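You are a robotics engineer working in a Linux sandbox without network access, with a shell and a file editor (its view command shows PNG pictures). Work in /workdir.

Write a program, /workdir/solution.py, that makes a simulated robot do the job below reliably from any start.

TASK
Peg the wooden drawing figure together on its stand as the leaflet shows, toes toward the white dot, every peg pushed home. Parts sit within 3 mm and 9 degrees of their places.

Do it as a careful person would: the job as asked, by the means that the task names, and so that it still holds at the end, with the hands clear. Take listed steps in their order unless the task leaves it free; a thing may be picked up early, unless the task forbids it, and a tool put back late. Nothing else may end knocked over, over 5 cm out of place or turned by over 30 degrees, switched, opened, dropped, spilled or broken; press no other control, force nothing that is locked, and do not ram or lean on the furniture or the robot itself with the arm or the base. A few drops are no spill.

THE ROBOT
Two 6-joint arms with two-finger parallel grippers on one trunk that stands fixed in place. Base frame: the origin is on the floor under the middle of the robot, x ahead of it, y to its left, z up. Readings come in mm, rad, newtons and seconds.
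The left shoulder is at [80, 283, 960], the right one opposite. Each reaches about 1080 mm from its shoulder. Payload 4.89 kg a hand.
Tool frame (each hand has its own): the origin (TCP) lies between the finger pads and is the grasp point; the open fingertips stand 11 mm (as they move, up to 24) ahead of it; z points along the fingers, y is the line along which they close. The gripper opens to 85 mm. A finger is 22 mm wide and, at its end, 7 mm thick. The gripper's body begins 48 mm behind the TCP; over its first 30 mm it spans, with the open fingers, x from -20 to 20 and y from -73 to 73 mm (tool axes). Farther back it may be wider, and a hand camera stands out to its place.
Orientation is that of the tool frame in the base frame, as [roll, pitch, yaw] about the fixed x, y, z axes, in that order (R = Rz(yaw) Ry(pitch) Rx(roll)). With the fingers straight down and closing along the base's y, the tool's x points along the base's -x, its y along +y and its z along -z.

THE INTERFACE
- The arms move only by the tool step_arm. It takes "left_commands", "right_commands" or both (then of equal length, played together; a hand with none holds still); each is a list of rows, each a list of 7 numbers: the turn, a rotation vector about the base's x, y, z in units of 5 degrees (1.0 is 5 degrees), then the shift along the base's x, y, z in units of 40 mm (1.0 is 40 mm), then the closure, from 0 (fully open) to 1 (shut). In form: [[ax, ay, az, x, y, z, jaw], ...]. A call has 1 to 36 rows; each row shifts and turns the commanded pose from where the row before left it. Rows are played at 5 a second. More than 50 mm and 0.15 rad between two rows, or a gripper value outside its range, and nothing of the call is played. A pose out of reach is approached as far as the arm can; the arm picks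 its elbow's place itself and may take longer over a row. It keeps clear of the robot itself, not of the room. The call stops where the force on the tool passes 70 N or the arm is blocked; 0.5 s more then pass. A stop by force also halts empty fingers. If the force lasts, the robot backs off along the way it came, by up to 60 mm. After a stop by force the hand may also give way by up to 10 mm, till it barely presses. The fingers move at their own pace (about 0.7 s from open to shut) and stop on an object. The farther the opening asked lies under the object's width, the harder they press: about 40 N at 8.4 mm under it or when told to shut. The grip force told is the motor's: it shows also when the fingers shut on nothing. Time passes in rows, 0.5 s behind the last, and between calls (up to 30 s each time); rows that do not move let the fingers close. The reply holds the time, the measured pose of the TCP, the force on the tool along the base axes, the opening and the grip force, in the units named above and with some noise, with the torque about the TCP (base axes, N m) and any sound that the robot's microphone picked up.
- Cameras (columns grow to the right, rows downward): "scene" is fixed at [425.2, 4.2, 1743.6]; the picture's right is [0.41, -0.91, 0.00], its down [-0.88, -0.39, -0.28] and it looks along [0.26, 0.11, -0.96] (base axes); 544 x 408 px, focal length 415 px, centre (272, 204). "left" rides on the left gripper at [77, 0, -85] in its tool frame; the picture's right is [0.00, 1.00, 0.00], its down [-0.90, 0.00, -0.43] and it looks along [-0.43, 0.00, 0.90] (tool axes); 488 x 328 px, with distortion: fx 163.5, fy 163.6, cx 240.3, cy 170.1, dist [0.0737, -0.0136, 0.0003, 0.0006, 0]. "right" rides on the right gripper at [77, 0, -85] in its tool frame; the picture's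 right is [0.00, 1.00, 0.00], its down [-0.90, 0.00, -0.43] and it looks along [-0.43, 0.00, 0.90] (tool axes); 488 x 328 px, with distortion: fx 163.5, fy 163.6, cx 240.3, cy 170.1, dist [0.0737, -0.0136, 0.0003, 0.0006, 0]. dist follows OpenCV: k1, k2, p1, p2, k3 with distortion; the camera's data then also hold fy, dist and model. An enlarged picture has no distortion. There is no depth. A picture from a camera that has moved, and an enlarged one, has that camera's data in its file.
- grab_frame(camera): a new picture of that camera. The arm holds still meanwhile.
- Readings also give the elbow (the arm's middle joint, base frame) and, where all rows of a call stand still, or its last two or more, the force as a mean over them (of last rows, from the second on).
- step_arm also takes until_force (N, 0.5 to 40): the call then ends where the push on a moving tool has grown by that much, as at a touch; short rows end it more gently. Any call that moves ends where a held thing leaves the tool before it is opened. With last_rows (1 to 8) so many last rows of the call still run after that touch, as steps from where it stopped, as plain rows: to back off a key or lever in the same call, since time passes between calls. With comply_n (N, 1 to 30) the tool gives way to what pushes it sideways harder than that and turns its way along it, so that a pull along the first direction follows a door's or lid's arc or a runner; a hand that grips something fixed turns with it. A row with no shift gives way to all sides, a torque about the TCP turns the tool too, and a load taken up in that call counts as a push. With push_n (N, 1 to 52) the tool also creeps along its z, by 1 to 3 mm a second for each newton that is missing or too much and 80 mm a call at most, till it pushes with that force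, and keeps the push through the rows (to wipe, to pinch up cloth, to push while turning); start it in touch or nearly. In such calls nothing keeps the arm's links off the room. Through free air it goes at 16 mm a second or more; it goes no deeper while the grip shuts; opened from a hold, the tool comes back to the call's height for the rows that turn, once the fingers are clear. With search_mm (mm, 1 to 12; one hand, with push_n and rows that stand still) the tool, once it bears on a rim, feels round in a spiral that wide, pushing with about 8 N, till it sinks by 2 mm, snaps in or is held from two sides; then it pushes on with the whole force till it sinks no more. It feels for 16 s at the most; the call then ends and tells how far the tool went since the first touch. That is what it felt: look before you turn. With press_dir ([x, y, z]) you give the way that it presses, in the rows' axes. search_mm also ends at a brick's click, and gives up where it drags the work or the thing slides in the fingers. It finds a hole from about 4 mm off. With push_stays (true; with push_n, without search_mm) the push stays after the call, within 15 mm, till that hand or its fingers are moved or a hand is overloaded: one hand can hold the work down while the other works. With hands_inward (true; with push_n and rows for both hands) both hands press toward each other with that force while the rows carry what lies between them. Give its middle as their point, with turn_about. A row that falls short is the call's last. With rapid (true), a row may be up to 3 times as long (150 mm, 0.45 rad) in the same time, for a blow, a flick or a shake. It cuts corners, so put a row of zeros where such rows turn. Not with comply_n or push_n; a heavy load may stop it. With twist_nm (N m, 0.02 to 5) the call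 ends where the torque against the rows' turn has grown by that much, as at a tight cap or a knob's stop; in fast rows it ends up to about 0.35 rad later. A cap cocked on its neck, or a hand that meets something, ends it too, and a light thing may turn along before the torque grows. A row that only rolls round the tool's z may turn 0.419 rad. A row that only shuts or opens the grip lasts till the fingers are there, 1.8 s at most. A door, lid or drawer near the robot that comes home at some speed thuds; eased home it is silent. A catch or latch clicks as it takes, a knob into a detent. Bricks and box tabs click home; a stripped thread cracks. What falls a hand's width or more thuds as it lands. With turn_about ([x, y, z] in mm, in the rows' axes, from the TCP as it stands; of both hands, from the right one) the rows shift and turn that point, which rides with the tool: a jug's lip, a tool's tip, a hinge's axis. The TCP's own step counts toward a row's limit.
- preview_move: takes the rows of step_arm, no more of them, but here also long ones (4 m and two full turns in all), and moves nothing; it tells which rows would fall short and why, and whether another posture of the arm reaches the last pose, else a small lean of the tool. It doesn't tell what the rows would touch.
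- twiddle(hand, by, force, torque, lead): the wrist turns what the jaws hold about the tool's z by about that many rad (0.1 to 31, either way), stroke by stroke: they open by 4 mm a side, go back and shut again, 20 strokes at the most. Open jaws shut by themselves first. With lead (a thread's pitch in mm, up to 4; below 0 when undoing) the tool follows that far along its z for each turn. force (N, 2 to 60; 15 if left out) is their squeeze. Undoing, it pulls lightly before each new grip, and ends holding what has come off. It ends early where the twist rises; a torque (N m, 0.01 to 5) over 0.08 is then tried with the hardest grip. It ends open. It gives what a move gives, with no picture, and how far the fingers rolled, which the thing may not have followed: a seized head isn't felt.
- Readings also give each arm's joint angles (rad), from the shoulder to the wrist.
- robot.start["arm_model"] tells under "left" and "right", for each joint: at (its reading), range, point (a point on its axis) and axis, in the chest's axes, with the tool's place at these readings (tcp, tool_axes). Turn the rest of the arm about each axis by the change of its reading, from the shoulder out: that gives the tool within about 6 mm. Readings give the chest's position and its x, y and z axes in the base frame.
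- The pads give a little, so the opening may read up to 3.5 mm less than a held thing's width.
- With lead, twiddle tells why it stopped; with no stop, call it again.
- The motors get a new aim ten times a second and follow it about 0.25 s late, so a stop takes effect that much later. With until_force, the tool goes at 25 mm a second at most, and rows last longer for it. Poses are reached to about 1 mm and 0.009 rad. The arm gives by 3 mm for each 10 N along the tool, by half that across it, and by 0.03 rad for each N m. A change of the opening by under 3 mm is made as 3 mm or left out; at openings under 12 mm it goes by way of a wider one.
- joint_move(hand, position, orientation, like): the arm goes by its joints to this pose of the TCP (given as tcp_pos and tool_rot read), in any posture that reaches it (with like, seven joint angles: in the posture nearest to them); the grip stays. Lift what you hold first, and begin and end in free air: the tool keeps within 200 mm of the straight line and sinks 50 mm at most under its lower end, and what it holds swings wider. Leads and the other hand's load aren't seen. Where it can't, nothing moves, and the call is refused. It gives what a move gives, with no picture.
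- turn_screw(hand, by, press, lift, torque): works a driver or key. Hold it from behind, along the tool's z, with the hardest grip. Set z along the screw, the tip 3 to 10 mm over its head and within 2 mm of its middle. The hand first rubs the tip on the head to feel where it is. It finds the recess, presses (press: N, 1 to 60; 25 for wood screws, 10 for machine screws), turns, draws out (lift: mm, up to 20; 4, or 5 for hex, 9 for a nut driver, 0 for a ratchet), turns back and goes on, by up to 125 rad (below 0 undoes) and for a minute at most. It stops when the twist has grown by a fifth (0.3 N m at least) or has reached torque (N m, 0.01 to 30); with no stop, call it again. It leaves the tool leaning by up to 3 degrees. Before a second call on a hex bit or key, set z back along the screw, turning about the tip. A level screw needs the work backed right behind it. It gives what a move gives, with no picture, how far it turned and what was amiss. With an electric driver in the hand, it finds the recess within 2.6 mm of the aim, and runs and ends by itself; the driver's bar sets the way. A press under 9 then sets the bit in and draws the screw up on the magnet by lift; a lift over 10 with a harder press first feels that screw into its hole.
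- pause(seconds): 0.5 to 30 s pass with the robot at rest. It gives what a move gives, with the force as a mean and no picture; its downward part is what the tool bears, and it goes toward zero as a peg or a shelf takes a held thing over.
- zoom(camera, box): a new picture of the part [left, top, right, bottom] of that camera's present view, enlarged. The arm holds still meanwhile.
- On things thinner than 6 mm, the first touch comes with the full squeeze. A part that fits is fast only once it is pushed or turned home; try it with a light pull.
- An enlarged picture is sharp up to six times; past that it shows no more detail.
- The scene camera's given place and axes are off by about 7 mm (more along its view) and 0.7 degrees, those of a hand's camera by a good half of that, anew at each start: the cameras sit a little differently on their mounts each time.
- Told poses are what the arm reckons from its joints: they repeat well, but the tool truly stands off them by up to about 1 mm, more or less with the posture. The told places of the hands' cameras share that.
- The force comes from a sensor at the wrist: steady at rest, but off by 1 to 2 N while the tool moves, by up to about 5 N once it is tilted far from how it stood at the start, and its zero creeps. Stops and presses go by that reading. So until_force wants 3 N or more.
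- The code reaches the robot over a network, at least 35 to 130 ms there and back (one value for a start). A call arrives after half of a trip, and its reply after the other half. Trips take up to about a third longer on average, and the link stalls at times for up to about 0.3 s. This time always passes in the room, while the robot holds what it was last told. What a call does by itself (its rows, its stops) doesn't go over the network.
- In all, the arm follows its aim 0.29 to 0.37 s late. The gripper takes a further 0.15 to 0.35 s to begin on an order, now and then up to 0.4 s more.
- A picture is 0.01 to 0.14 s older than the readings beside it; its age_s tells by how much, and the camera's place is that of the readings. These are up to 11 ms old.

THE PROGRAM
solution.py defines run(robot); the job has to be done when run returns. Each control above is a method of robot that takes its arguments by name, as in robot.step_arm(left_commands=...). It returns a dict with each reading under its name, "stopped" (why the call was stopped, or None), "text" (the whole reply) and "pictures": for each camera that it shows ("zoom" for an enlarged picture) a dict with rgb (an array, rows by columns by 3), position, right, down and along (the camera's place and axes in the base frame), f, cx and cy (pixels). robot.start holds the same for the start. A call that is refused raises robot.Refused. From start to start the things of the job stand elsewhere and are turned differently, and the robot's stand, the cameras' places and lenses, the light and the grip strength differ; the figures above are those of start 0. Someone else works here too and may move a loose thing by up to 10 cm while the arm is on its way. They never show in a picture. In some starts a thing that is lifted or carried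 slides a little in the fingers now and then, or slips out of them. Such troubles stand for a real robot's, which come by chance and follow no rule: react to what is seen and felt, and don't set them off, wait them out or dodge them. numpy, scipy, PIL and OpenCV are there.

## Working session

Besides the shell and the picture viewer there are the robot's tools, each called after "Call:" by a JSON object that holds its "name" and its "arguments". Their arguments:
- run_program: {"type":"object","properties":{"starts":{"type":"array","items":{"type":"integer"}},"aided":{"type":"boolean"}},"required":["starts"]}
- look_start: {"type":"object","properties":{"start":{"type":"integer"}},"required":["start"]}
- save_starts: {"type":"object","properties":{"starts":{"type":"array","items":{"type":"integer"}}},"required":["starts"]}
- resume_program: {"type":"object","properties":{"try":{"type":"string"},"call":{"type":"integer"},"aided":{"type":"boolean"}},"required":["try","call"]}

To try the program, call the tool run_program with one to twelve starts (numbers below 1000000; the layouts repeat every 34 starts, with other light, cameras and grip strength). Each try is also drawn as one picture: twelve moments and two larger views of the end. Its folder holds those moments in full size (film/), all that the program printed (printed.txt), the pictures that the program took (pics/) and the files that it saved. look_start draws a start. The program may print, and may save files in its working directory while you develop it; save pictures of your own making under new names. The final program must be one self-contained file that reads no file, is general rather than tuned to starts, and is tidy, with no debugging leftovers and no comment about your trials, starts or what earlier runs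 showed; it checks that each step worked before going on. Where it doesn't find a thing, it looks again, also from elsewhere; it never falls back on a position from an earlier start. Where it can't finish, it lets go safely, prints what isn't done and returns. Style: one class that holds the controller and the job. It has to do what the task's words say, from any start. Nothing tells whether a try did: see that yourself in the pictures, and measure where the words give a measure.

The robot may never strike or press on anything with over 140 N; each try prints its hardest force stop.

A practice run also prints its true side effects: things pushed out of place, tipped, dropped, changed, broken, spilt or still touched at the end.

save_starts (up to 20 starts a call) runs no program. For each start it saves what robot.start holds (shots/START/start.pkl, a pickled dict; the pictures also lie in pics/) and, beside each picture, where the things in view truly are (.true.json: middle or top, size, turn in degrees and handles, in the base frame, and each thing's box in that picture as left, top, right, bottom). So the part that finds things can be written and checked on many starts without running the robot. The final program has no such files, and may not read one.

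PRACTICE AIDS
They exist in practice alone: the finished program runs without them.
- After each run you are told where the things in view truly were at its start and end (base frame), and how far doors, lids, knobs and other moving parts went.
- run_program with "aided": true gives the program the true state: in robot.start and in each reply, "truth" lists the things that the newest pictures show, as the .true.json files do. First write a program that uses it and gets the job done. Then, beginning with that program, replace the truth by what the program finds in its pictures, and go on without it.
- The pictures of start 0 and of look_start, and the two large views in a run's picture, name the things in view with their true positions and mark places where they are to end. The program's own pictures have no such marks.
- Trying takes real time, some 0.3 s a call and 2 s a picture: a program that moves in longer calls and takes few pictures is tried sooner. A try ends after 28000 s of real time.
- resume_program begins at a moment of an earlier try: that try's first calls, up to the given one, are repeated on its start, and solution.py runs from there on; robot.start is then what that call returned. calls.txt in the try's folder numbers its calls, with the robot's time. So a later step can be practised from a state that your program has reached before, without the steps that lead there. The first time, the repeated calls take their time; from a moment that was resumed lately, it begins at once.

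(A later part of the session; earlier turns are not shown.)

```bash
cd /workdir; cat dev/p5_robot.py
```

```text
# ---------------------------------------------------------------- the controller and the job

PLAY = 5.0                      # by how much the fingers open wider than a part, at the least
BACK_OFF = 50.0                 # how far from a part the open hand begins and ends its straight way
LIFT = 20.0                     # how far over its place a held part begins and ends its straight way
UNSURVEYED = 110.0              # how high the arms stay over the table till it is surveyed
PATIENCE = 16                   # how many steps in a row may add nothing to the figure
STRIDE = 16.0                   # the mesh of the lattice in which the way of a held part is sought
TIGHT = 1.0                     # the least gap that the fingers leave to other things


class Builder:
    """Finds the parts with the hands' cameras and pegs them together in the leaflet's order."""

    def __init__(self, robot):
        self.robot = robot
        self.readings = {}
        self.note(robot.start)
        self.lens = {hand: robot.start["pictures"][hand] for hand in SIDE}
        self.told_mount = {hand: inv(self.tool(hand)) @ camera_pose(self.lens[hand]) for hand in SIDE}
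        self.mount_error = {hand: np.eye(4) for hand in SIDE}
        self.gains = {hand: np.ones(3) for hand in SIDE}
        self.closure = {hand: 0.0 for hand in SIDE}
        self.held = {hand: None for hand in SIDE}       # (part, its pose in the tool's axes)
        self.random = np.random.default_rng(0)
        self.table = TABLE_GUESS
        self.board = None                               # the pose of the felt board's top
        self.clutter = None                             # spots on the table that other things cover
        self.racks = []
        self.furniture = grid([REGION[1, 0] - 20], np.arange(-600, 700, 20), self.table + np.arange(0, 330, 20))
        self.stand = None
        self.figure = []                                # the stand and all that is pegged on it
        self.loose = []
        self.last_seen = []                             # where parts were when they went missing
        self.doubted = ORIGIN                           # where a part was last hard to make out
        self.figure_in_doubt = False
        self.grip = None                                # how the last part was taken

    # ------------------------------------------------------------ state

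    def note(self, reply):
        self.readings.update({key: value for key, value in reply.items() if key != "pictures"})
        return reply

    def tool(self, hand):
        return frame(Rotation.from_euler("xyz", self.readings[hand + "_tool_rot"]).as_matrix(),
                     self.readings[hand + "_tcp_pos"])

    def joints(self, hand):
        return inverse(hand, self.tool(hand))[0]

    def gap(self, hand):
        return float(np.clip(self.readings[hand + "_finger_gap"], 0, OPEN))

    def mount(self, hand):
        return self.told_mount[hand] @ self.mount_error[hand]

    def load(self, hand):
        if self.held[hand] is None:
            return None
        part, seat = self.held[hand]
        return apply(seat, thinned(part.shape.skin, 7))

    def balls(self, hand):
        return arm_balls(hand, self.joints(hand), self.gap(hand), self.load(hand))

    def bodies(self):
        return self.figure + self.loose + self.racks

    # ------------------------------------------------------------ keeping clear

    def room(self, hand=None, without=(), extra=()):
        """What there is to keep clear of; with the other arm, if the hand is named."""
        bodies = [body for body in self.bodies() if not among(body, without)] + list(extra)
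        points = np.concatenate([self.furniture] + [apply(body.T, body.shape.skin) for body in bodies])
        centres, radii = self.balls(OTHER[hand]) if hand else (np.zeros((0, 3)), np.zeros(0))
        return SimpleNamespace(cloud=make_cloud(points), centres=centres, radii=radii)

    def clearance(self, hand, q, gap, room, load=None, enough=30.0):
        """The least distance, up to enough, between the arm at joint angles (n, 6) and the room."""
        if len(q) > 300:
            return np.concatenate([self.clearance(hand, q[k:k + 300], gap, room, load, enough)
                                   for k in range(0, len(q), 300)])
        centres, radii = arm_balls(hand, q, gap, load)
        heights = centres[..., 2] - radii - self.table
        if self.board is None:
            heights -= UNSURVEYED
        else:
            low = heights < enough + BOARD_HEIGHT + RACK_HEIGHT
            heights[low] -= ground(self.board, self.stand, centres[low], 1.5) - self.table
        least = cloud_gaps(room.cloud, centres, radii, np.minimum(heights.min(1), enough))
        least = np.minimum(least, ball_gaps(centres, radii, room.centres, room.radii) - 6)
        wrist = (radii > 20) & (radii < 46)
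        forearm = radii == 52
        own = norm(centres[:, wrist, None] - centres[:, None, forearm]) - radii[wrist, None] - 52
        return np.minimum(least, 4 * own.min((1, 2)))

    def route(self, hand, goal, room):
        """The legs, as the tool's poses row by row, of a free way to the joint angles goal; or None."""
        start, gap, load = self.joints(hand), self.gap(hand), self.load(hand)
        ends = np.stack([start, goal])
        at_ends = self.clearance(hand, ends, gap, room, load)
        tips = forward(hand, ends)[0][:, :3, 3]

        def free_part(a, b):
            """How far from a toward b the way is free, and whether that is all of it."""
            steps = int(np.abs(b - a) @ [900, 900, 600, 350, 280, 120] / 14) + 2
            q = np.linspace(a, b, steps)[1:]
            away = norm(forward(hand, q)[0][:, None, :3, 3] - tips)
            needed = np.minimum((at_ends - 1.5 + 0.12 * away).min(1), 24)
            blocked = self.clearance(hand, q, gap, room, load) < needed
            return (q[blocked.argmax() - 2] if blocked.argmax() > 1 else None, False) if blocked.any() else (b, True)

        if free_part(start, goal)[1]:
            return [sweep(hand, start, goal)]
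        trees = [[[start]], [[goal]]]
        for attempt in range(240):
            growing, waiting = trees[attempt % 2], trees[1 - attempt % 2]
            base = forward(hand, growing[self.random.integers(len(growing))][-1])[0]
            away = unit(Z - base[:3, 2] - 0.3 * X + self.random.normal(0, 0.1 + attempt / 80, 3))
            target, slack = inverse(hand, shift(away * self.random.uniform(50, 160)) @ base)
            if slack < 0 or attempt % 10 > 7:
                share = self.random.uniform(0, 1, 6)
                target = np.clip(0.5 * (start * share + goal * (1 - share) + PARKED)
                                 + self.random.normal(0, 0.4, 6), JOINT_LOW, JOINT_HIGH)
            branch = min(growing, key=lambda way: norm(way[-1] - target))
            reached, _ = free_part(branch[-1], target)
            if reached is None:
                continue
            growing.append(branch + [reached])
            for branch in sorted(waiting, key=lambda way: norm(way[-1] - reached))[:2]:
                if free_part(reached, branch[-1])[1]:
                    way = (growing[-1] + branch[::-1])[::-1 if attempt % 2 else 1]
                    short = [0]
                    while short[-1] < len(way) - 1:
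                        short.append(next((k for k in range(len(way) - 1, short[-1] + 1, -1)
                                           if free_part(way[short[-1]], way[k])[1]), short[-1] + 1))
                    return [sweep(hand, way[a], way[b]) for a, b in zip(short, short[1:])]
        return None

    def low_route(self, hand, goal, room):
        """As route, but so that the held part stays low and over the board, where a fall does least harm."""
        part, seat = self.held[hand]
        start, centre = self.joints(hand), point(seat, part.shape.centre)
        a, b = point(forward(hand, np.stack([start, goal]))[0], centre)
        count = int(max(norm((b - a)[:2]) / STRIDE, np.abs(goal - start).max() / 0.1)) + 2
        rise = round((b - a)[2] / STRIDE)
        nodes = grid(range(count), range(-3, 4), range(min(rise, 0), max(rise, 0) + 9))
        ends = [norm(nodes).argmin(), norm(nodes - [count - 1, 0, rise]).argmin()]
        share = nodes[:, :1] / (count - 1)
        places = a + share * (b - a - rise * STRIDE * Z) + STRIDE * nodes[:, 1:] @ [unit(cross(Z, b - a)), Z]
        turned = forward(hand, start + share * (goal - start))[0]
        q, slack = inverse(hand, shift(places - point(turned, centre)) @ turned)
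        gaps = self.clearance(hand, q, self.gap(hand), room, self.load(hand), 20.0)
        needed = np.minimum((gaps[ends] - 1.5 + 0.12 * norm(places[:, None] - places[ends])).min(1), 18)
        free = (gaps > needed) & (slack > 0)
        i, j = cKDTree(nodes).query_pairs(1.8, output_type="ndarray").T
        lengths = norm(nodes[i] - nodes[j])
        keep = free[i] & free[j] & (np.abs(q[i] - q[j]).max(1) < 0.25) & ((lengths < 1.1) | (gaps[i] + gaps[j] > 26))
        risks = 1 + (places[:, 2] - self.table) / 30 + 5 * ~on_board(self.board, places, -50)
        graph = sparse.csr_matrix(((lengths * (risks[i] + risks[j]))[keep], (i[keep], j[keep])), (len(nodes),) * 2)
        onward = sparse.csgraph.dijkstra(graph, False, ends[1], return_predecessors=True)[1]
        way = [ends[0]]
        while onward[way[-1]] >= 0:
            way.append(onward[way[-1]])
        if way[-1] != ends[1]:
            return self.route(hand, goal, room)
        return [np.concatenate([sweep(hand, q[a], q[b], 0.45) for a, b in zip(way, way[1:])])]

    # ------------------------------------------------------------ moving

    def play(self, hand, poses, **options):
        """Takes the tool through the poses, one row each; tells why it stopped early, or None."""
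        poses = np.concatenate([self.tool(hand)[None], poses])
        rows = np.c_[turn_between(poses[:-1], poses[1:]) / rad(5), np.diff(poses[:, :3, 3], axis=0) / 40,
                     np.full(len(poses) - 1, self.closure[hand])]
        for first in range(0, len(rows), 36):
            reply = self.note(self.robot.step_arm(**{hand + "_commands": rows[first:first + 36].tolist()}, **options))
            if reply["stopped"]:
                return reply["stopped"]
        return None

    def line(self, hand, goal, step=20.0, **options):
        """Moves the tool straight to goal, by step mm a row at most."""
        start = self.tool(hand)
        twist = np.r_[turn_between(start, goal), goal[:3, 3] - start[:3, 3]]
        count = int(max(norm(twist[:3]) / 0.1, norm(twist[3:]) / step)) + 1
        return self.play(hand, nudged(start, np.linspace(0, 1, count + 1)[1:, None] * twist, start[:3, 3]), **options)

    def travel(self, hand, goal):
        """Moves the arm round all that is known to the joint angles goal, parking the other if need be."""
        if np.abs(goal - self.joints(hand)).max() < 0.02:
            return
        crowded = ball_gaps(*arm_balls(hand, goal[None], self.gap(hand), self.load(hand)), *self.balls(OTHER[hand]))[0] < 18
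        route = self.low_route if self.held[hand] else self.route
        way = None if crowded else route(hand, goal, self.room(hand))
        if way is None and self.held[OTHER[hand]] is None and norm(self.joints(OTHER[hand]) - PARKED) > 0.1:
            self.travel(OTHER[hand], PARKED)
            way = route(hand, goal, self.room(hand))
        if way is None:
            raise Setback(f"no free way for the {hand} arm")
        for leg in way:
            stopped = self.play(hand, leg)
            if stopped:
                raise Setback(f"the {hand} arm was stopped on its way: {stopped}")
            if norm(self.tool(hand)[:3, 3] - leg[-1, :3, 3]) > 5:
                raise Setback(f"the {hand} arm fell short of its goal")

    def arrive(self, hand, goal, step=12.0):
        """Moves the tool straight to goal, and corrects what it then is off."""
        for _ in range(3):
            stopped = self.line(hand, goal, step)
            if stopped:
                raise Setback(f"the {hand} arm was stopped: {stopped}")
            if norm(self.tool(hand)[:3, 3] - goal[:3, 3]) < 0.4:
                break

    def set_fingers(self, hand, opening):
        self.closure[hand] = float(np.clip(1 - opening / OPEN, 0, 1))
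        self.play(hand, self.tool(hand)[None])

    def rest(self, seconds=0.5):
        self.note(self.robot.pause(seconds=seconds))

    # ------------------------------------------------------------ looking

    def photo(self, hand, points, zoom=6.0, most=1):
        """One picture of the points, put together from up to most enlarged ones."""
        lens = self.lens[hand]
        size = np.array(lens["rgb"].shape[1::-1], float)
        local = apply(inv(self.tool(hand) @ self.mount(hand)), points)
        rays = np.clip(local[:, :2] / np.maximum(local[:, 2:], 1), -FIELD, FIELD)
        low, high = rays.min(0), rays.max(0)
        while True:
            window = size / lens["f"] / zoom
            counts = np.ceil((high - low) / window / 0.95).clip(1).astype(int)
            if counts.prod() <= most or zoom <= 1:
                break
            zoom = max(zoom / 1.04, 1)
        tiles = []
        for index in grid(*map(np.arange, counts)):
            centre = (low + high) / 2 + (index - (counts - 1) / 2) * window * 0.95
            corners = centre + window * grid((-0.5, 0.5), (-0.5, 0.5))
            squares = (corners ** 2).sum(1, keepdims=True).clip(0, 3)
            corners = corners * (1 + lens["dist"][0] * squares + lens["dist"][1] * squares ** 2)
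            corners = corners * lens["f"] + [lens["cx"], lens["cy"]]
            box = np.r_[corners.min(0).clip(0, size - 20), corners.max(0).clip(20, size)]
            tiles.append(self.robot.zoom(camera=hand, box=box.tolist())["pictures"]["zoom"])
        view = stitch(tiles, self.gains[hand])
        view.hand, view.tool = hand, view.T @ inv(self.told_mount[hand])
        view.T = view.T @ self.mount_error[hand]
        for arm in SIDE:
            blank_out(view, *arm_balls(arm, self.joints(arm), self.gap(arm)))
        return view

    def vantages(self, hand, eyes, costs, targets, aside=(0,), gap=OPEN, weights=None):
        """Reachable tool poses with the camera at one of the eyes and the targets in view, the best first."""
        ways = grid((-8, 8, 22), aside, np.arange(0, 360, 30))
        looks = unit(np.c_[-np.tan(rad(ways[:, 0])), np.tan(rad(ways[:, 1])), np.ones(len(ways))])
        leans = np.stack([spin(rad(roll) * Z) @ swing(look, Z) for look, roll in zip(looks, ways[:, 2])])
        sights = np.stack([swing(Z, unit(unit(targets - eye).mean(0))) for eye in eyes])
        tools = (shift(eyes) @ sights)[:, None] @ leans @ shift(-self.mount(hand)[:3, 3])
        seen = self.in_view(hand, tools[:1].reshape(-1, 4, 4) if len(targets) < 20 else tools.reshape(-1, 4, 4), targets, gap)
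        costs = (costs[:, None] + 4 * (1 - np.average(seen, 1, weights).reshape(-1, len(ways)))).ravel()
        q, slack = inverse(hand, tools.reshape(-1, 4, 4))
        costs = costs + 0.12 * np.abs(q - self.joints(hand)).max(1) + 0.3 * ramp(slack, 0.3, 0)
        order = np.argsort(costs)
        return q[order[slack[order] > 0.02]], costs[order[slack[order] > 0.02]]

    def in_view(self, hand, tools, targets, gap):
        """Which targets the hand's camera sees past its own gripper, for each tool pose."""
        mount, balls = self.mount(hand), gripper_balls(gap)
        balls = balls[(balls[:, 3] > 3) & (balls[:, 2] > -100)]
        local = apply(inv(tools), targets).reshape(-1, 3)
        rays = apply(inv(mount), local)
        seen = (np.abs(rays[:, :2]) < 0.97 * FIELD * rays[:, 2:]).all(1)
        seen[seen] = sight_clearance(mount[:3, 3], local[seen], balls[balls[:, 0] < 40, :3], balls[balls[:, 0] < 40, 3]) > 1
        return seen.reshape(len(tools), -1)

    def go_to_first(self, hand, choices, margin=18.0):
        """Travels to the first of the joint angles that is clear of everything; False if there is none."""
        room, failures = self.room(hand), 0
        for first in range(0, min(len(choices), 1500), 50):
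            batch = choices[first:first + 50]
            for q in batch[self.clearance(hand, batch, self.gap(hand), room, self.load(hand)) > margin][:2]:
                try:
                    self.travel(hand, q)
                    self.rest()
                    return True
                except Setback:
                    failures += 1
                    if failures > 2:
                        return False
        return False

    # ------------------------------------------------------------ finding the stand, calibrating

    def locate_stand(self):
        """Looks for the stand from above the table's near edge, from ever other places."""
        targets = grid(np.linspace(*REGION[:, 0], 5), np.linspace(-300, 300, 7), [self.table])
        for hand, x, y in itertools.chain(*[[("left", x, y), ("right", x, -y)]
                                            for x, y in ((560, 90), (700, 250), (640, 0))]):
            eye = np.array([[x, y, self.table + 370.0]])
            if self.go_to_first(hand, self.vantages(hand, eye, np.zeros(1), targets + y * Y)[0]):
                view = self.photo(hand, targets + y * Y, 1.8, 2)
                stand = find_stand(view, REGION, self.table + BOARD_HEIGHT + STAND_HEIGHT)
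                if stand is not None:
                    return stand
            self.travel(hand, PARKED)
        raise Setback("the stand was not found")

    def fit_mounts(self, groups, views, reaches, play):
        """Fits the groups, and the cameras on their hands, to views that may each be off by play mm more."""
        for view in views:
            view.T = view.tool @ self.mount(view.hand)
        shared = [([view for view in views if view.hand == hand], leeway(0.5, 5)) for hand in SIDE]
        changes = fit(groups, views, reaches, mounts=shared + [([view], leeway(0.1 * play, play)) for view in views])
        for hand, change in zip(SIDE, changes):
            self.mount_error[hand] = self.mount_error[hand] @ change

    def calibrate(self):
        """Finds the stand and, from many views of it, how each camera truly sits on its hand."""
        guess = self.locate_stand().T[:3, 3]
        around = np.stack([guess[:2] - 100, guess[:2] + 100])
        targets = guess + 78 * CIRCLE[::4]
        views, stands = [], []
        for hand in sorted(SIDE, key=lambda one: -norm(self.joints(one) - PARKED)):
            for azimuth, elevation, distance, roll in CALIBRATION_VIEWS:
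                s = SIDE[hand]
                spread = grid((-15, 0, 15), (-8, 0, 8))
                eyes = guess + distance * bearing(rad(s * azimuth + spread[:, 0]), rad(elevation + spread[:, 1]))
                q, costs = self.vantages(hand, eyes, norm(spread) / 100, targets)
                if self.go_to_first(hand, q[np.argsort(costs + 0.6 * np.abs(q[:, 5] - rad(roll)))]):
                    view = self.photo(hand, targets)
                    stand = find_stand(view, around, guess[2])
                    if stand is not None:
                        views.append(view)
                        stands.append(stand)
            self.travel(hand, PARKED)
        if min(sum(view.hand == hand for view in views) for hand in SIDE) < 4:
            raise Setback("too few clear views of the stand")
        system = np.concatenate([np.c_[np.eye(3), -view.T[:3, :3] * (view.hand == "left"),
                                       -view.T[:3, :3] * (view.hand == "right")] for view in views])
        rough = np.linalg.lstsq(system, np.concatenate([stand.T[:3, 3] for stand in stands]), rcond=None)[0]
        for hand, error in zip(SIDE, (rough[3:6], rough[6:])):
            self.mount_error[hand] = self.mount_error[hand] @ shift(error)
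        toes = np.median([stand.T[:2, 1] for stand in stands], 0)
        self.stand = thing("stand", shift(rough[:3]) @ spin(np.arctan2(-toes[0], toes[1]) * Z))
        self.fit_mounts([loosely(self.stand, [0.01, 0.01, 5], 5)], views, (5, 4, 3, 2, 1.5, 1, 1), 0.7)
        if match(self.stand, views, within=0.7) < 0.55:
            raise Setback("the views of the stand do not agree")
        felt = self.stand.T[:3, 3] - STAND_HEIGHT * Z + 72 * CIRCLE
        for hand in SIDE:
            colours = np.concatenate([sample(view.image, project(view, felt)[None])[0] + 1
                                      for view in views if view.hand == hand])
            grey = np.median(colours / colours.mean(1, keepdims=True), 0) / self.gains[hand]
            self.gains[hand] = np.clip(grey.max() / grey, 1, 1.6)
        self.figure = [self.stand]
        self.table = self.stand.T[2, 3] - STAND_HEIGHT - BOARD_HEIGHT
        return views

    # ------------------------------------------------------------ surveying

    def scan(self, stations, region):
        """Pictures of the region's part of the table, taken from about each of the stations."""
        spots = grid(*[np.linspace(low, high, int((high - low) / 60) + 2) for low, high in region.T], [self.table])
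        views, times_seen = [], np.zeros(len(spots))
        for station in stations:
            hand = "left" if station[1] > 0 else "right"
            eyes = station + grid((0, -40, -90), (0, -30, 30), (0, 50))
            near = norm(spots - station) < 1.8 * (station[2] - self.table)
            if near.sum() < 2:
                continue
            self.travel(OTHER[hand], PARKED)
            choices = self.vantages(hand, eyes, norm(eyes - station) / 100, spots[near], (0, -20, 20),
                                    weights=0.6 ** times_seen[near])[0]
            if self.go_to_first(hand, choices):
                near &= self.in_view(hand, self.tool(hand)[None], spots, self.gap(hand))[0]
                if near.any():
                    views.append(self.photo(hand, np.r_[spots[near], spots[near] + 50 * Z], 3.0, 9))
                    times_seen += near
        return views

    def survey(self, earlier):
        """Finds the board, what stands round it and the parts; makes the calibration finer on the way."""
        across = self.stand.T[1, 3]
        region = np.array([[REGION[0, 0], across - 520], [REGION[1, 0] - 20, across + 450]])
        views = self.scan(STATIONS + [0, across, self.table], region)
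        _, self.racks = find_board(views, region, self.table)
        if match(self.stand, nearest_views(views, self.stand.T[:3, 3], 5), within=1.5) < 0.4:
            raise Setback("the stand has been moved")
        groups = [(bodies, leeway([0.01, 0.01, 1], 3), ORIGIN) for bodies in (self.racks, self.figure)]
        self.fit_mounts(groups, earlier + views, (3, 2, 1.5, 1, 1, 0.7), 0.5)
        self.board = self.racks[0].T @ shift(-RACK_PLACES[0])
        self.table = self.board[2, 3] - BOARD_HEIGHT
        self.furniture, self.clutter = find_clutter(views, self.board)
        self.take_stock(views, self.board[:2, 3] + AROUND_BOARD)
        return views

    def missing(self):
        """The kinds of the parts, with repeats, that are neither in the figure nor found."""
        known = [body.kind for body in self.figure + self.loose + [load[0] for load in self.held.values() if load]]
        return [kind for kind, count, _ in STEPS for _ in range(count - known.count(kind))]

    def take_stock(self, views, region):
        """Forgets the loose parts that the views do not bear out, and finds the missing ones in the region."""
        for part in list(self.loose):
            close = nearest_views(views, middle(part), 7)
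            if len(close) > 3:
                fit([loosely(part, 3, 1)], close, (1.5, 1), self.bodies())
                if match(part, close, self.bodies(), 0.6) < 0.5:
                    self.forget(part)
        if self.missing():
            self.loose += find_parts(views, region, self.missing(), self.bodies(), self.board, self.clutter, self.random)

    def forget(self, part):
        self.loose = [other for other in self.loose if other is not part]

    def search(self, around=None):
        """Looks for the missing parts round a point, or all over the table; each time from other places."""
        region = self.board[:2, 3] + AROUND_BOARD
        if around is None:
            stations = STATIONS + [0, self.board[1, 3], self.table] + self.random.uniform(-35, 35, STATIONS.shape)
        else:
            around = np.clip(around[:2], *region)
            region = np.clip(around + [[-150], [150]], *(region + [[-20], [60]]))
            angles = self.random.uniform(0, 1) + np.arange(7) * 2 * np.pi / 7
            stations = np.append(around, self.table + 240) + 140 * bearing(angles)
        views = self.scan(sorted(stations, key=lambda station: station[1] > 0), region)
        fit([(self.racks, leeway(0.01, 0.05), ORIGIN)], views, (2, 1.5, 1), self.bodies(),
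            [([view], leeway(0.06, 0.5)) for view in views])
        self.take_stock(views, region)
```

```bash
cd /workdir; cat dev/p1_geometry.py dev/p2_arm.py
```

```text
"""Pegs the wooden drawing figure together on its stand. Lengths are in mm, angles in rad."""
import functools
import itertools
from types import SimpleNamespace

import cv2
import numpy as np
from scipy import ndimage, sparse
from scipy.spatial import ConvexHull, cKDTree
from scipy.spatial.transform import Rotation

X, Y, Z = np.eye(3)
ORIGIN = np.zeros(3)
rad = np.radians


# ---------------------------------------------------------------- poses (4 x 4 matrices)

def norm(v):
    return np.sqrt(np.einsum("...i,...i", v, v))


def cross(a, b):
    return a[..., [1, 2, 0]] * b[..., [2, 0, 1]] - a[..., [2, 0, 1]] * b[..., [1, 2, 0]]


def unit(v):
    v = np.asarray(v, float)
    return v / np.maximum(norm(v), 1e-12)[..., None]


def frame(axes=np.eye(3), origin=(0, 0, 0)):
    axes, origin = np.asarray(axes, float), np.asarray(origin, float)
    T = np.zeros(np.broadcast_shapes(axes.shape[:-2], origin.shape[:-1]) + (4, 4))
    T[..., :3, :3], T[..., :3, 3], T[..., 3, 3] = axes, origin, 1
    return T


def shift(v):
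    return frame(origin=v)


def spin(rotvec):
    rotvec = np.array(rotvec, float)
    return frame(Rotation.from_rotvec(rotvec.reshape(-1, 3)).as_matrix().reshape(rotvec.shape + (3,)))


def inv(T):
    return np.linalg.inv(T)


def apply(T, points):
    """Points (m, 3) under one pose or many: (..., m, 3)."""
    return points @ np.swapaxes(T[..., :3, :3], -1, -2) + T[..., None, :3, 3]


def point(T, p):
    return T[..., :3, :3] @ np.asarray(p, float) + T[..., :3, 3]


def turn_between(A, B):
    """The rotation vector, in base axes, that turns pose A into pose B."""
    return Rotation.from_matrix(B[..., :3, :3] @ np.swapaxes(A[..., :3, :3], -1, -2)).as_rotvec()


def nudged(T, twist, centre):
    """Pose T turned by twist[:3] about the point centre and shifted by twist[3:]."""
    return shift(centre + twist[..., 3:]) @ spin(twist[..., :3]) @ shift(-centre) @ T


def swing(a, b):
    """The least turn that takes direction a to direction b."""
    axis = cross(a, b)
    angle = np.arctan2(norm(axis), a @ b)
    return spin(angle * unit(axis if norm(axis) > 1e-9 else cross(a, np.array([0.6, 0.8, 0.1]))))


def angle_between(a, b):
    return np.arccos(np.clip((unit(a) * unit(b)).sum(-1), -1, 1))


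def bearing(azimuth, elevation=0.0):
    azimuth, elevation = np.broadcast_arrays(azimuth, elevation)
    return np.stack([np.cos(azimuth) * np.cos(elevation), np.sin(azimuth) * np.cos(elevation),
                     np.sin(elevation)], -1)


def grid(*axes):
    return np.stack(np.meshgrid(*axes, indexing="ij"), -1).reshape(-1, len(axes)).astype(float)


def among(item, items):
    return any(item is one for one in items)


def thinned(points, cell):
    return points[np.unique(np.floor(points / cell).astype(int), axis=0, return_index=True)[1]]


# ---------------------------------------------------------------- the kit

LIGHT, BROWN, RED, MAHOGANY, WHITE, DARK = range(6)
PEG = 10.0                      # length of every peg
HIP = 12.5                      # half the distance between the legs
STAND_HEIGHT, BOARD_HEIGHT, RACK_HEIGHT = 20.0, 8.0, 12.0
BOARD = np.array([165.0, 380.0])                # half the size of the felt board
RACK_PLACES = grid((-89, 6, 101), (-235, 235), [RACK_HEIGHT])       # on the board
SHOULDERS = [shift([29.05 * s, 0, 38.4]) @ spin(rad(30) * s * Y) @ shift(7 * Z) for s in (-1, 1)]
TENON = grid((-3.95, 3.95), (-4.85, 16.95), [0])     # the corners of a foot's square peg, under its sole
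CIRCLE = bearing(np.arange(32) * np.pi / 16)


def loft(*rings):
    """Points on level circles, each given as (height, radius)."""
    return np.concatenate([radius * CIRCLE + height * Z for height, radius in rings])


def oval(flatness, *rings):
    return loft(*rings) * [1, flatness, 1]


def ball(height, radius, low, high):
    """A ball on the z axis, cut off flat at the heights low and high."""
    ends = np.arcsin(np.clip((np.array([low, high]) - height) / radius, -0.999, 0.999))
    return loft(*[(height + radius * np.sin(a), radius * np.cos(a)) for a in np.linspace(*ends, 11)])


def rounded(corners, radius):
    return (corners[:, None] + radius * unit(grid(*[(-1, -0.4, 0.4, 1)] * 3))).reshape(-1, 3)


def solid(points, paint=LIGHT):
    """A convex piece of a thing."""
    hull = ConvexHull(points)
    points = points[hull.vertices]
    centre = (points.min(0) + points.max(0)) / 2
    return SimpleNamespace(points=points, paint=paint, facing=None, centre=centre,
                           radius=norm(points - centre).max(),
                           planes=np.unique(hull.equations.round(4), axis=0))


def mark(points, facing, paint, owner=0):
    """A flat convex patch on piece number owner; its rim shows from the side it is facing."""
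    return SimpleNamespace(points=points, paint=paint, owner=owner,
                           facing=np.broadcast_to(facing, points.shape))


def hole(mouth, owner):
    """The bore of a peg hole, where it begins under the countersink."""
    return mark(apply(mouth, loft((-1.3, 2.52))), unit(Z - CIRCLE) @ mouth[:3, :3].T, DARK, owner)


def peg(x=0.0):
    return solid(loft((-PEG, 1.65), (1.2 - PEG, 2.55), (0, 2.55)) + x * X)


def depth_in(piece, points):
    return -(points @ piece.planes[:, :3].T + piece.planes[:, 3]).max(-1)


def make_shape(pieces, fold=0, sockets=(), grips=(), cell=2.0):
    """fold: in how many turns about z the thing looks the same (0: round).

    grips: (a point between the pads, the closing direction, a cost), in the thing's own axes.
    """
    solids = [piece for piece in pieces if piece.facing is None]
    corners = np.concatenate([piece.points for piece in solids])
    low, high = corners.min(0), corners.max(0)
    cells = grid(*[np.arange(-n, n + 1) * cell for n in np.ceil((high - low) / 2 / cell)]) + (low + high) / 2
    depths = np.stack([depth_in(piece, cells) for piece in solids])
    inside, nearest = depths.max(0) > 0, depths.argmax(0)
    skin = [thinned(corners, cell)]
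    for k, piece in enumerate(solids):
        near = cells[(nearest == k) & (np.abs(depths[k]) < cell / 2)]
        plane = piece.planes[(near @ piece.planes[:, :3].T + piece.planes[:, 3]).argmax(1)]
        skin.append(near - plane[:, :3] * ((near * plane[:, :3]).sum(1) + plane[:, 3])[:, None])
    around = grid(*[np.arange(a - 8, b + 8, 2.5) for a, b in zip(low, high)])
    apart = cKDTree(np.concatenate(skin)).query(around)[0]
    outside = np.max([depth_in(piece, around) for piece in solids], 0) < 0
    paints = np.array([piece.paint for piece in solids])[nearest[inside]]
    centre = cells[inside].mean(0)
    hull = ConvexHull(corners)
    return SimpleNamespace(
        pieces=pieces, fold=fold, sockets=list(sockets), grips=list(grips), centre=centre,
        corners=corners[hull.vertices], skin=np.concatenate(skin), core=cells[inside], paints=paints,
        halo=around[outside & (apart > 4) & (apart < 7)],
        radius=norm(corners - centre).max(), volume=inside.sum() * cell ** 3,
        turns=spin(np.arange(fold or 24)[:, None] * Z * 2 * np.pi / (fold or 24)),
        rests=resting_ways(hull, centre, fold))


def resting_ways(hull, centre, fold):
    """The directions, in a thing's own axes, that can point up when it lies at rest; lowest first."""
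    planes = hull.equations
    heights = -(planes[:, :3] @ centre + planes[:, 3])
    feet = centre + heights[:, None] * planes[:, :3]
    stable = (feet @ planes[:, :3].T + planes[:, 3]).max(1) < 0.005
    ways = []
    for up in -planes[stable, :3][np.argsort(heights[stable])]:
        if fold == 0:
            up = np.array([0, np.hypot(up[0], up[1]), up[2]])
        elif fold == 2 and up @ [0.3, 1, 0] < 0:
            up = up * [-1, -1, 1]
        if all(angle_between(up, known) > rad(17) for known in ways):
            ways.append(up)
    return ways


def limb(rings, joint, length):
    """A turned limb with a peg below and a ball, given as (height, radius), on top."""
    mouth, belly = shift(length * Z), max(rings, key=lambda ring: ring[1])[0]
    pieces = [solid(loft(*rings)), solid(ball(*joint, rings[-1][0] - 1, length), BROWN), peg(), hole(mouth, 1)]
    return make_shape(pieces, 0, [mouth], [(belly * Z, Y, 0), (0.45 * belly * Z, Y, 1), (joint[0] * Z, Y, 1.5), (belly * Z, Z, 1.5)])


def make_kit():
    def top(height):
        return shift(height * Z)

    def mirrored(rows):
        return np.array([(s * x, y, z) for x, y, z in rows for s in (-1, 1)], float)

    slots = [shift(s * HIP * X) for s in (-1, 1)]
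    sole = mirrored([(x, y, z) for x, y in ((4.65, -5.75), (6.8, 19.4), (1.75, 23.95)) for z in (0, 7.05)])
    sole = rounded(sole, 1.8)
    sole[:, 2] = np.maximum(sole[:, 2], 0)
    palm = mirrored([(x, y, z) for x, z in ((3.1, 2.1), (5.45, 10.1), (4.6, 18.1), (3.1, 23.9)) for y in (-1.95, 1.95)])
    return {
        "stand": make_shape(
            [solid(loft((-16.1, 62.1), (-3.05, 62.1), (0, 58.2)), BROWN),
             mark(loft((0.28, 6.1)) + 48.1 * Y, Z, WHITE),
             *[mark(apply(slot, grid((-4.13, 4.13), (-5.13, 17.13), [0])), Z, DARK) for slot in slots]],
            1, slots, cell=4.0),
        "rack": make_shape([solid(grid((-20, 20), (-105, 105), (-RACK_HEIGHT, 0)), MAHOGANY)], 2, cell=4.0),
        "foot": make_shape(
            [solid(sole), solid(ball(14.2, 7.55, 8, 20), BROWN), solid(np.r_[TENON, TENON - PEG * Z]),
             hole(top(20), 1)],
            1, [top(20)], [(9 * Y + 4.5 * Z, Y, 0), (10 * Y + 4.5 * Z, X, 0.6), (14.5 * Z, X, 2), (14.5 * Z, Y, 2), (5 * Z, Z, 2),
                           *[(9 * Y + 4.5 * Z, unit(Y + s * X), 0.7) for s in (-0.09, 0.09)]]),
        "shin": limb([(0, 5.3), (20.5, 7.2), (32.3, 8.15), (43, 6.5)], (49.4, 7.4), 55),
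        "thigh": limb([(0, 6.45), (26.2, 10.3), (36, 10.5), (43, 10), (46.5, 7.3)], (52.35, 9.1), 60),
        "pelvis": make_shape(
            [solid(oval(0.64, (0, 19.15), (4, 22.6), (13, 22.1), (24, 18.1), (28, 14.2))),
             peg(-HIP), peg(HIP), hole(top(28), 0)],
            2, [top(28)], [(8 * Z, Y, 0), (8 * Z, X, 1), (9 * Z, Z, 2)]),
        "waist": make_shape(
            [solid(ball(8.8, 11.45, 0, 18), BROWN), peg(), hole(top(18), 0)],
            0, [top(18)], [(8.8 * Z, Y, 0), (4 * Z, Z, 2), *[(8.8 * Z, unit(Y + s * Z), 1) for s in (-0.5, 0.5)]]),
        "chest": make_shape(
            [solid(oval(0.68, (0, 13.3), (14, 19.3), (33, 21.6), (41, 19.55), (44, 14.1))),
             *[solid(apply(mouth, ball(-7, 8.45, -16, 0)), BROWN) for mouth in SHOULDERS],
             peg(), hole(top(44), 0), hole(SHOULDERS[0], 1), hole(SHOULDERS[1], 2)],
            2, [top(44), *SHOULDERS],
            [(31 * Z, Y, 0), (15 * Z, X, 1.5), (38.4 * Z, X, 1), (17 * Z, Z, 2)]),
        "neck": make_shape(
            [solid(loft((0, 7.55), (4.3, 5.8))), solid(loft((4.3, 5.8), (14, 6.65))), peg(), hole(top(14), 1)],
            0, [top(14)], [(12 * Z, Y, 0), (5 * Z, Y, 0.3), (2 * Z, Z, 2)]),
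        "head": make_shape(
            [solid(loft((0, 5.65), (5, 9.55), (15, 12.55), (21, 13.05), (27, 11.8), (30, 9))),
             peg(), hole(top(30), 0)],
            0, [top(30)], [(20 * Z, Y, 0), (10 * Z, Z, 2)]),
        "beret": make_shape(
            [solid(loft((0, 11.7), (3.4, 17.45), (7.2, 17.45), (11.1, 13), (12.4, 3)), RED),
             solid(loft((12, 2.2), (15.6, 1.2)), RED), peg()],
            0, [], [(5.3 * Z, Y, 0)]),
        "upper arm": limb([(0, 5.8), (13.9, 7.65), (24.8, 7.05), (32.7, 5.7)], (38.7, 6.6), 43),
        "forearm": limb([(0, 5.3), (10.5, 6.2), (18, 5.6), (25.1, 4.95)], (30.55, 5.87), 34),
        "hand": make_shape([solid(rounded(palm, 2.15)), peg()], 2, [], [(14 * Z, Y, 0), (11 * Z, X, 1), (8 * Z, Z, 2)]),
    }


KIT = make_kit()
# The leaflet's steps: the part, how many of it, and the part that it is pegged into.
STEPS = [("foot", 2, "stand"), ("shin", 2, "foot"), ("thigh", 2, "shin"), ("pelvis", 1, "thigh"),
         ("waist", 1, "pelvis"), ("chest", 1, "waist"), ("neck", 1, "chest"), ("head", 1, "neck"),
         ("beret", 1, "head"), ("upper arm", 2, "chest"), ("forearm", 2, "upper arm"), ("hand", 2, "forearm")]


def thing(kind, T, shape=None):
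    return SimpleNamespace(kind=kind, shape=shape or KIT[kind], T=T)


def middle(body):
    return point(body.T, body.shape.centre)


# ---------------------------------------------------------------- the arms

SIDE = {"left": 1.0, "right": -1.0}
OTHER = {"left": "right", "right": "left"}
OPEN = 85.3                                     # the widest opening of the fingers
JOINT_LOW = np.array([-2.0, -1.2, 0.3, -1.05, 0.33, -2.97])
JOINT_HIGH = np.array([2.0, 1.8, 2.7, 4.66, 2.81, 2.97])
PARKED = np.array([-0.5, -0.15, 1.75, 1.6, np.pi / 2, -0.5])
CAMERA = frame(np.array([[0, 1, 0], [-0.902, 0, -0.4317], [-0.4317, 0, 0.902]]).T, [77, 0, -85])


def forward(hand, q):
    """The tool's pose, and the links as (from, to, radius), for joint angles (..., 6)."""
    s = SIDE[hand]
    out = bearing(-s * q[..., 0])
    across = s * cross(out, Z)
    lift, bend, pitch, wrist, roll = (a[..., None] for a in (
        q[..., 1], q[..., 1] + q[..., 2], q[..., 1] + q[..., 2] - q[..., 3], q[..., 4], s * q[..., 5]))
    shoulder = np.array([60, 420 * s, 960.0]) + 0 * out
    elbow = shoulder + 425 * (np.sin(lift) * out + np.cos(lift) * Z)
    cuff = elbow + 392 * (np.sin(bend) * out + np.cos(bend) * Z)
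    link = np.cos(pitch) * out - np.sin(pitch) * Z
    knuckle = cuff + 134 * across
    centre = knuckle + 100 * link
    z = np.cos(wrist) * across - s * np.sin(wrist) * cross(across, link)
    x = -np.cos(roll) * link + np.sin(roll) * cross(z, link)
    tool = frame(np.stack([x, cross(z, x), z], -1), centre + 242 * z)
    links = [(shoulder + 138 * across, elbow + 138 * across, 68, 6), (elbow, cuff, 52, 8),
             (cuff - 20 * across, knuckle, 48, 4), (knuckle - 25 * link, centre, 48, 4),
             (centre - 25 * z, centre + 95 * z, 47, 4)]
    return tool, links


def inverse(hand, tool):
    """Joint angles for tool poses (..., 4, 4), and how far they stay from their limits (< 0: no)."""
    s = SIDE[hand]
    x, z = tool[..., :3, 0], tool[..., :3, 2]
    centre = tool[..., :3, 3] - 242 * z - [60, 420 * s, 960]
    reach = np.sqrt(np.maximum(centre[..., 0] ** 2 + centre[..., 1] ** 2 - 134 ** 2, 1))
    azimuth = np.arctan2(centre[..., 1], centre[..., 0]) + s * np.arctan2(134, reach)
    out = bearing(azimuth)
    left = cross(Z, out)
    link = unit(cross(z, left))
    pitch = np.arctan2(-link[..., 2], (link * out).sum(-1))
    ahead, up = reach - 100 * np.cos(pitch), centre[..., 2] + 100 * np.sin(pitch)
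    bend = np.arccos(np.clip((ahead ** 2 + up ** 2 - 425 ** 2 - 392 ** 2) / (2 * 425 * 392), -1, 1))
    lift = np.arctan2(ahead, up) - np.arctan2(392 * np.sin(bend), 425 + 392 * np.cos(bend))
    q = np.stack([-s * azimuth, lift, bend, (lift + bend - pitch + 1.335) % (2 * np.pi) - 1.335,
                  np.arccos(np.clip(-s * (z * left).sum(-1), -1, 1)),
                  s * np.arctan2((cross(link, x) * z).sum(-1), -(link * x).sum(-1))], -1)
    return q, np.minimum(q - JOINT_LOW, JOINT_HIGH - q).min(-1)


def sweep(hand, start, stop, speed=1.0):
    """The tool's poses, row by row, as the joints turn evenly from start to stop at that share of the full speed."""
    fine = forward(hand, np.linspace(start, stop, 41))[0]
    pace = max(norm(turn_between(fine[:-1], fine[1:])).max() / 0.14,
               norm(np.diff(fine[:, :3, 3], axis=0)).max() / 46, np.abs(stop - start).max() / 40 / 0.17)
    return forward(hand, np.linspace(start, stop, int(40 * pace / speed) + 2)[1:])[0]


def fingertip(gap):
    """How far the fingertips stand ahead of the TCP."""
    return np.sqrt(58.5 ** 2 - (gap / 2 - 5.5) ** 2) - 34.4


@functools.lru_cache(64)
def gripper_balls(gap):
    """Balls (x, y, z, radius) that fill the gripper, in the tool's axes."""
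    half, tip = gap / 2, fingertip(gap)
    elbow = np.array([half + 23, tip - 50])
    crank = np.array([64 - 4 * (1 - gap / OPEN), -86 + 23 * (1 - gap / OPEN)])
    side = [grid((-10.5, -5, 0, 5, 10.5), (half + 0.5, half + 6.5), [tip - 0.5], [0.5]),
            grid((-7.5, -2.5, 2.5, 7.5), [half + 3.6], tip - np.arange(3.6, 38, 5), [3.6]),
            grid((-4, 4), [half + 6.5], tip - np.array([20, 27, 34]), [5.5]),
            grid((-9, 0, 9), (half + 7, half + 19), [tip - 46], [9.5]),
            *[grid((-7, 7), [y], [z], [11]) for y, z in np.linspace(elbow, crank, 4)[1:]],
            grid([0], (14, 38), (-68, -85), [22])]
    body = [[0, 0, -118, 45], [-42, 0, -112, 26], [50, 0, -108, 13], [83, 0, -97, 25]]
    return np.concatenate(side + [balls * [1, -1, 1, 1] for balls in side] + [body])


def arm_balls(hand, q, gap, load=None):
    """Centres (..., m, 3) and radii (m) of balls that fill the arm, its gripper and the points load."""
    tool, links = forward(hand, q)
    balls = gripper_balls(gap)
    if load is not None:
        balls = np.concatenate([balls, np.c_[load, np.ones(len(load))]])
    centres = [apply(tool, balls[:, :3])] + [np.moveaxis(np.linspace(a, b, n), 0, -2) for a, b, _, n in links]
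    return np.concatenate(centres, -2), np.concatenate([balls[:, 3]] + [[r] * n for _, _, r, n in links])


def sight_clearance(eye, points, centres, radii):
    """By how much the lines from eye (..., 3) to points (n, 3) pass the balls: (..., n)."""
    rays, offsets = points - eye[..., None, :], centres - eye[..., None, :]
    lengths = (rays ** 2).sum(-1)[..., None]
    dots = rays @ np.swapaxes(offsets, -1, -2)
    along = np.clip(dots / lengths, 0, 1)
    squares = (offsets ** 2).sum(-1)[..., None, :] - 2 * along * dots + along ** 2 * lengths
    return (np.sqrt(np.maximum(squares, 0)) - radii).min(-1, initial=1e3)


def ball_gaps(centres, radii, fixed, fixed_radii):
    """The least gap between each set of balls (n, m, 3) and the fixed balls."""
    keep = fixed_radii > 3
    fixed, fixed_radii = fixed[keep], fixed_radii[keep]
    squares = (centres ** 2).sum(-1)[..., None] - 2 * centres @ fixed.T + (fixed ** 2).sum(-1)
    return (np.sqrt(np.maximum(squares, 0)) - radii[:, None] - fixed_radii).min((1, 2), initial=1e3)


def make_cloud(points, cell=10.0):
    """Points to keep clear of: all of them, a few of them, and a map of how far they are at the least."""
    corner = points.min(0) - 100
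    empty = np.ones(((points.max(0) + 100 - corner) / cell).astype(int), bool)
    empty[tuple(((points - corner) / cell).astype(int).T)] = False
    return SimpleNamespace(fine=cKDTree(points, compact_nodes=False), coarse=cKDTree(thinned(points, 4), compact_nodes=False),
                           corner=corner, cell=cell, distances=cell * (ndimage.distance_transform_edt(empty) - 1.74))


def cloud_gaps(cloud, centres, radii, enough):
    """The least gap, up to enough (n), between each set of balls (n, m, 3) and the cloud."""
    cells = ((centres - cloud.corner) / cloud.cell).astype(int).clip(0, np.array(cloud.distances.shape) - 1)
    at_least = cloud.distances[cells[..., 0], cells[..., 1], cells[..., 2]] - radii
    for low, high, tree, slack in ((27, 70, cloud.coarse, 2), (6, 27, cloud.coarse, 1.5), (0, 6, cloud.fine, 0)):
        rows, balls = np.nonzero((at_least < enough[:, None]) & (enough > -3)[:, None] & (radii > low) & (radii <= high))
        bound = high + slack + max(enough.max(), 1)
        np.minimum.at(enough, rows, tree.query(centres[rows, balls], distance_upper_bound=bound)[0] - radii[balls] - slack)
    return enough


def ways_to_hold(shape):
    """Poses of the tool, in a part's own axes, in which the pads grip it; with width and cost, the best first."""
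    holds = []
    for centre, closing, cost in shape.grips:
        endwise = closing[2] > 0.9
        down = Y if endwise else unit(closing * closing[2] - Z)
        if endwise:
            leans = np.arange(0, 360 / shape.fold, 30) if shape.fold else [0]
        else:
            leans = np.arange(-135 if shape.fold == 1 else 0, 136, 7.5 if shape.fold == 2 else 15)
        for lean, depth, aside in grid(leans, (2.5, 5, 11, 18), (-7, 0, 7)):
            z = point(spin(rad(lean) * closing), down)
            axes = np.stack([cross(closing, z), closing, z], 1)
            skin = (shape.skin - centre) @ axes + [aside, 0, -depth]
            beyond = np.maximum(np.abs(skin[:, 0]) - 11, skin[:, 2])
            pinched, nearby = skin[(beyond < -0.5) & (skin[:, 2] > -37)], skin[beyond < 2.5]
            width, mid = np.ptp(pinched[:, 1]), (pinched[:, 1].min() + pinched[:, 1].max()) / 2
            sides = [pinched[s * (pinched[:, 1] - mid) > width / 2 - 0.5][:, ::2] for s in (-1, 1)]
            flare = np.ptp(nearby[:, 1]) - width
            if width > OPEN - 6 or flare > 1.2 or norm(sides[0][:, None] - sides[1]).min() > 0.15 * width + 1:
                continue
            tool = frame(axes, centre + axes @ [-aside, mid, depth - fingertip(width)])
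            balls = gripper_balls(round(width) + 7)
            balls = balls[balls[:, 3] > 4]
            if (norm(apply(inv(tool), shape.skin[::3])[:, None] - balls[:, :3]) - balls[:, 3]).min() > 2:
                contact = centre + axes @ ([-aside, mid, depth] + np.insert(np.concatenate(sides).mean(0), 1, 0))
                price = (cost + 0.06 * abs(aside) + 3 / depth + flare + 0.02 * norm(contact - shape.centre)
                         + 0.3 * (lean / 90) ** 2 * (not endwise))
                holds += [(tool @ spin(turn * Z), width, contact, price) for turn in (0, np.pi)]
    layout = [("tool", float, (4, 4)), ("width", float), ("contact", float, 3), ("cost", float)]
    return np.array(sorted(holds, key=lambda hold: hold[3]), layout).view(np.recarray)


HOLDS = {kind: ways_to_hold(KIT[kind]) for kind, _, _ in STEPS}
```

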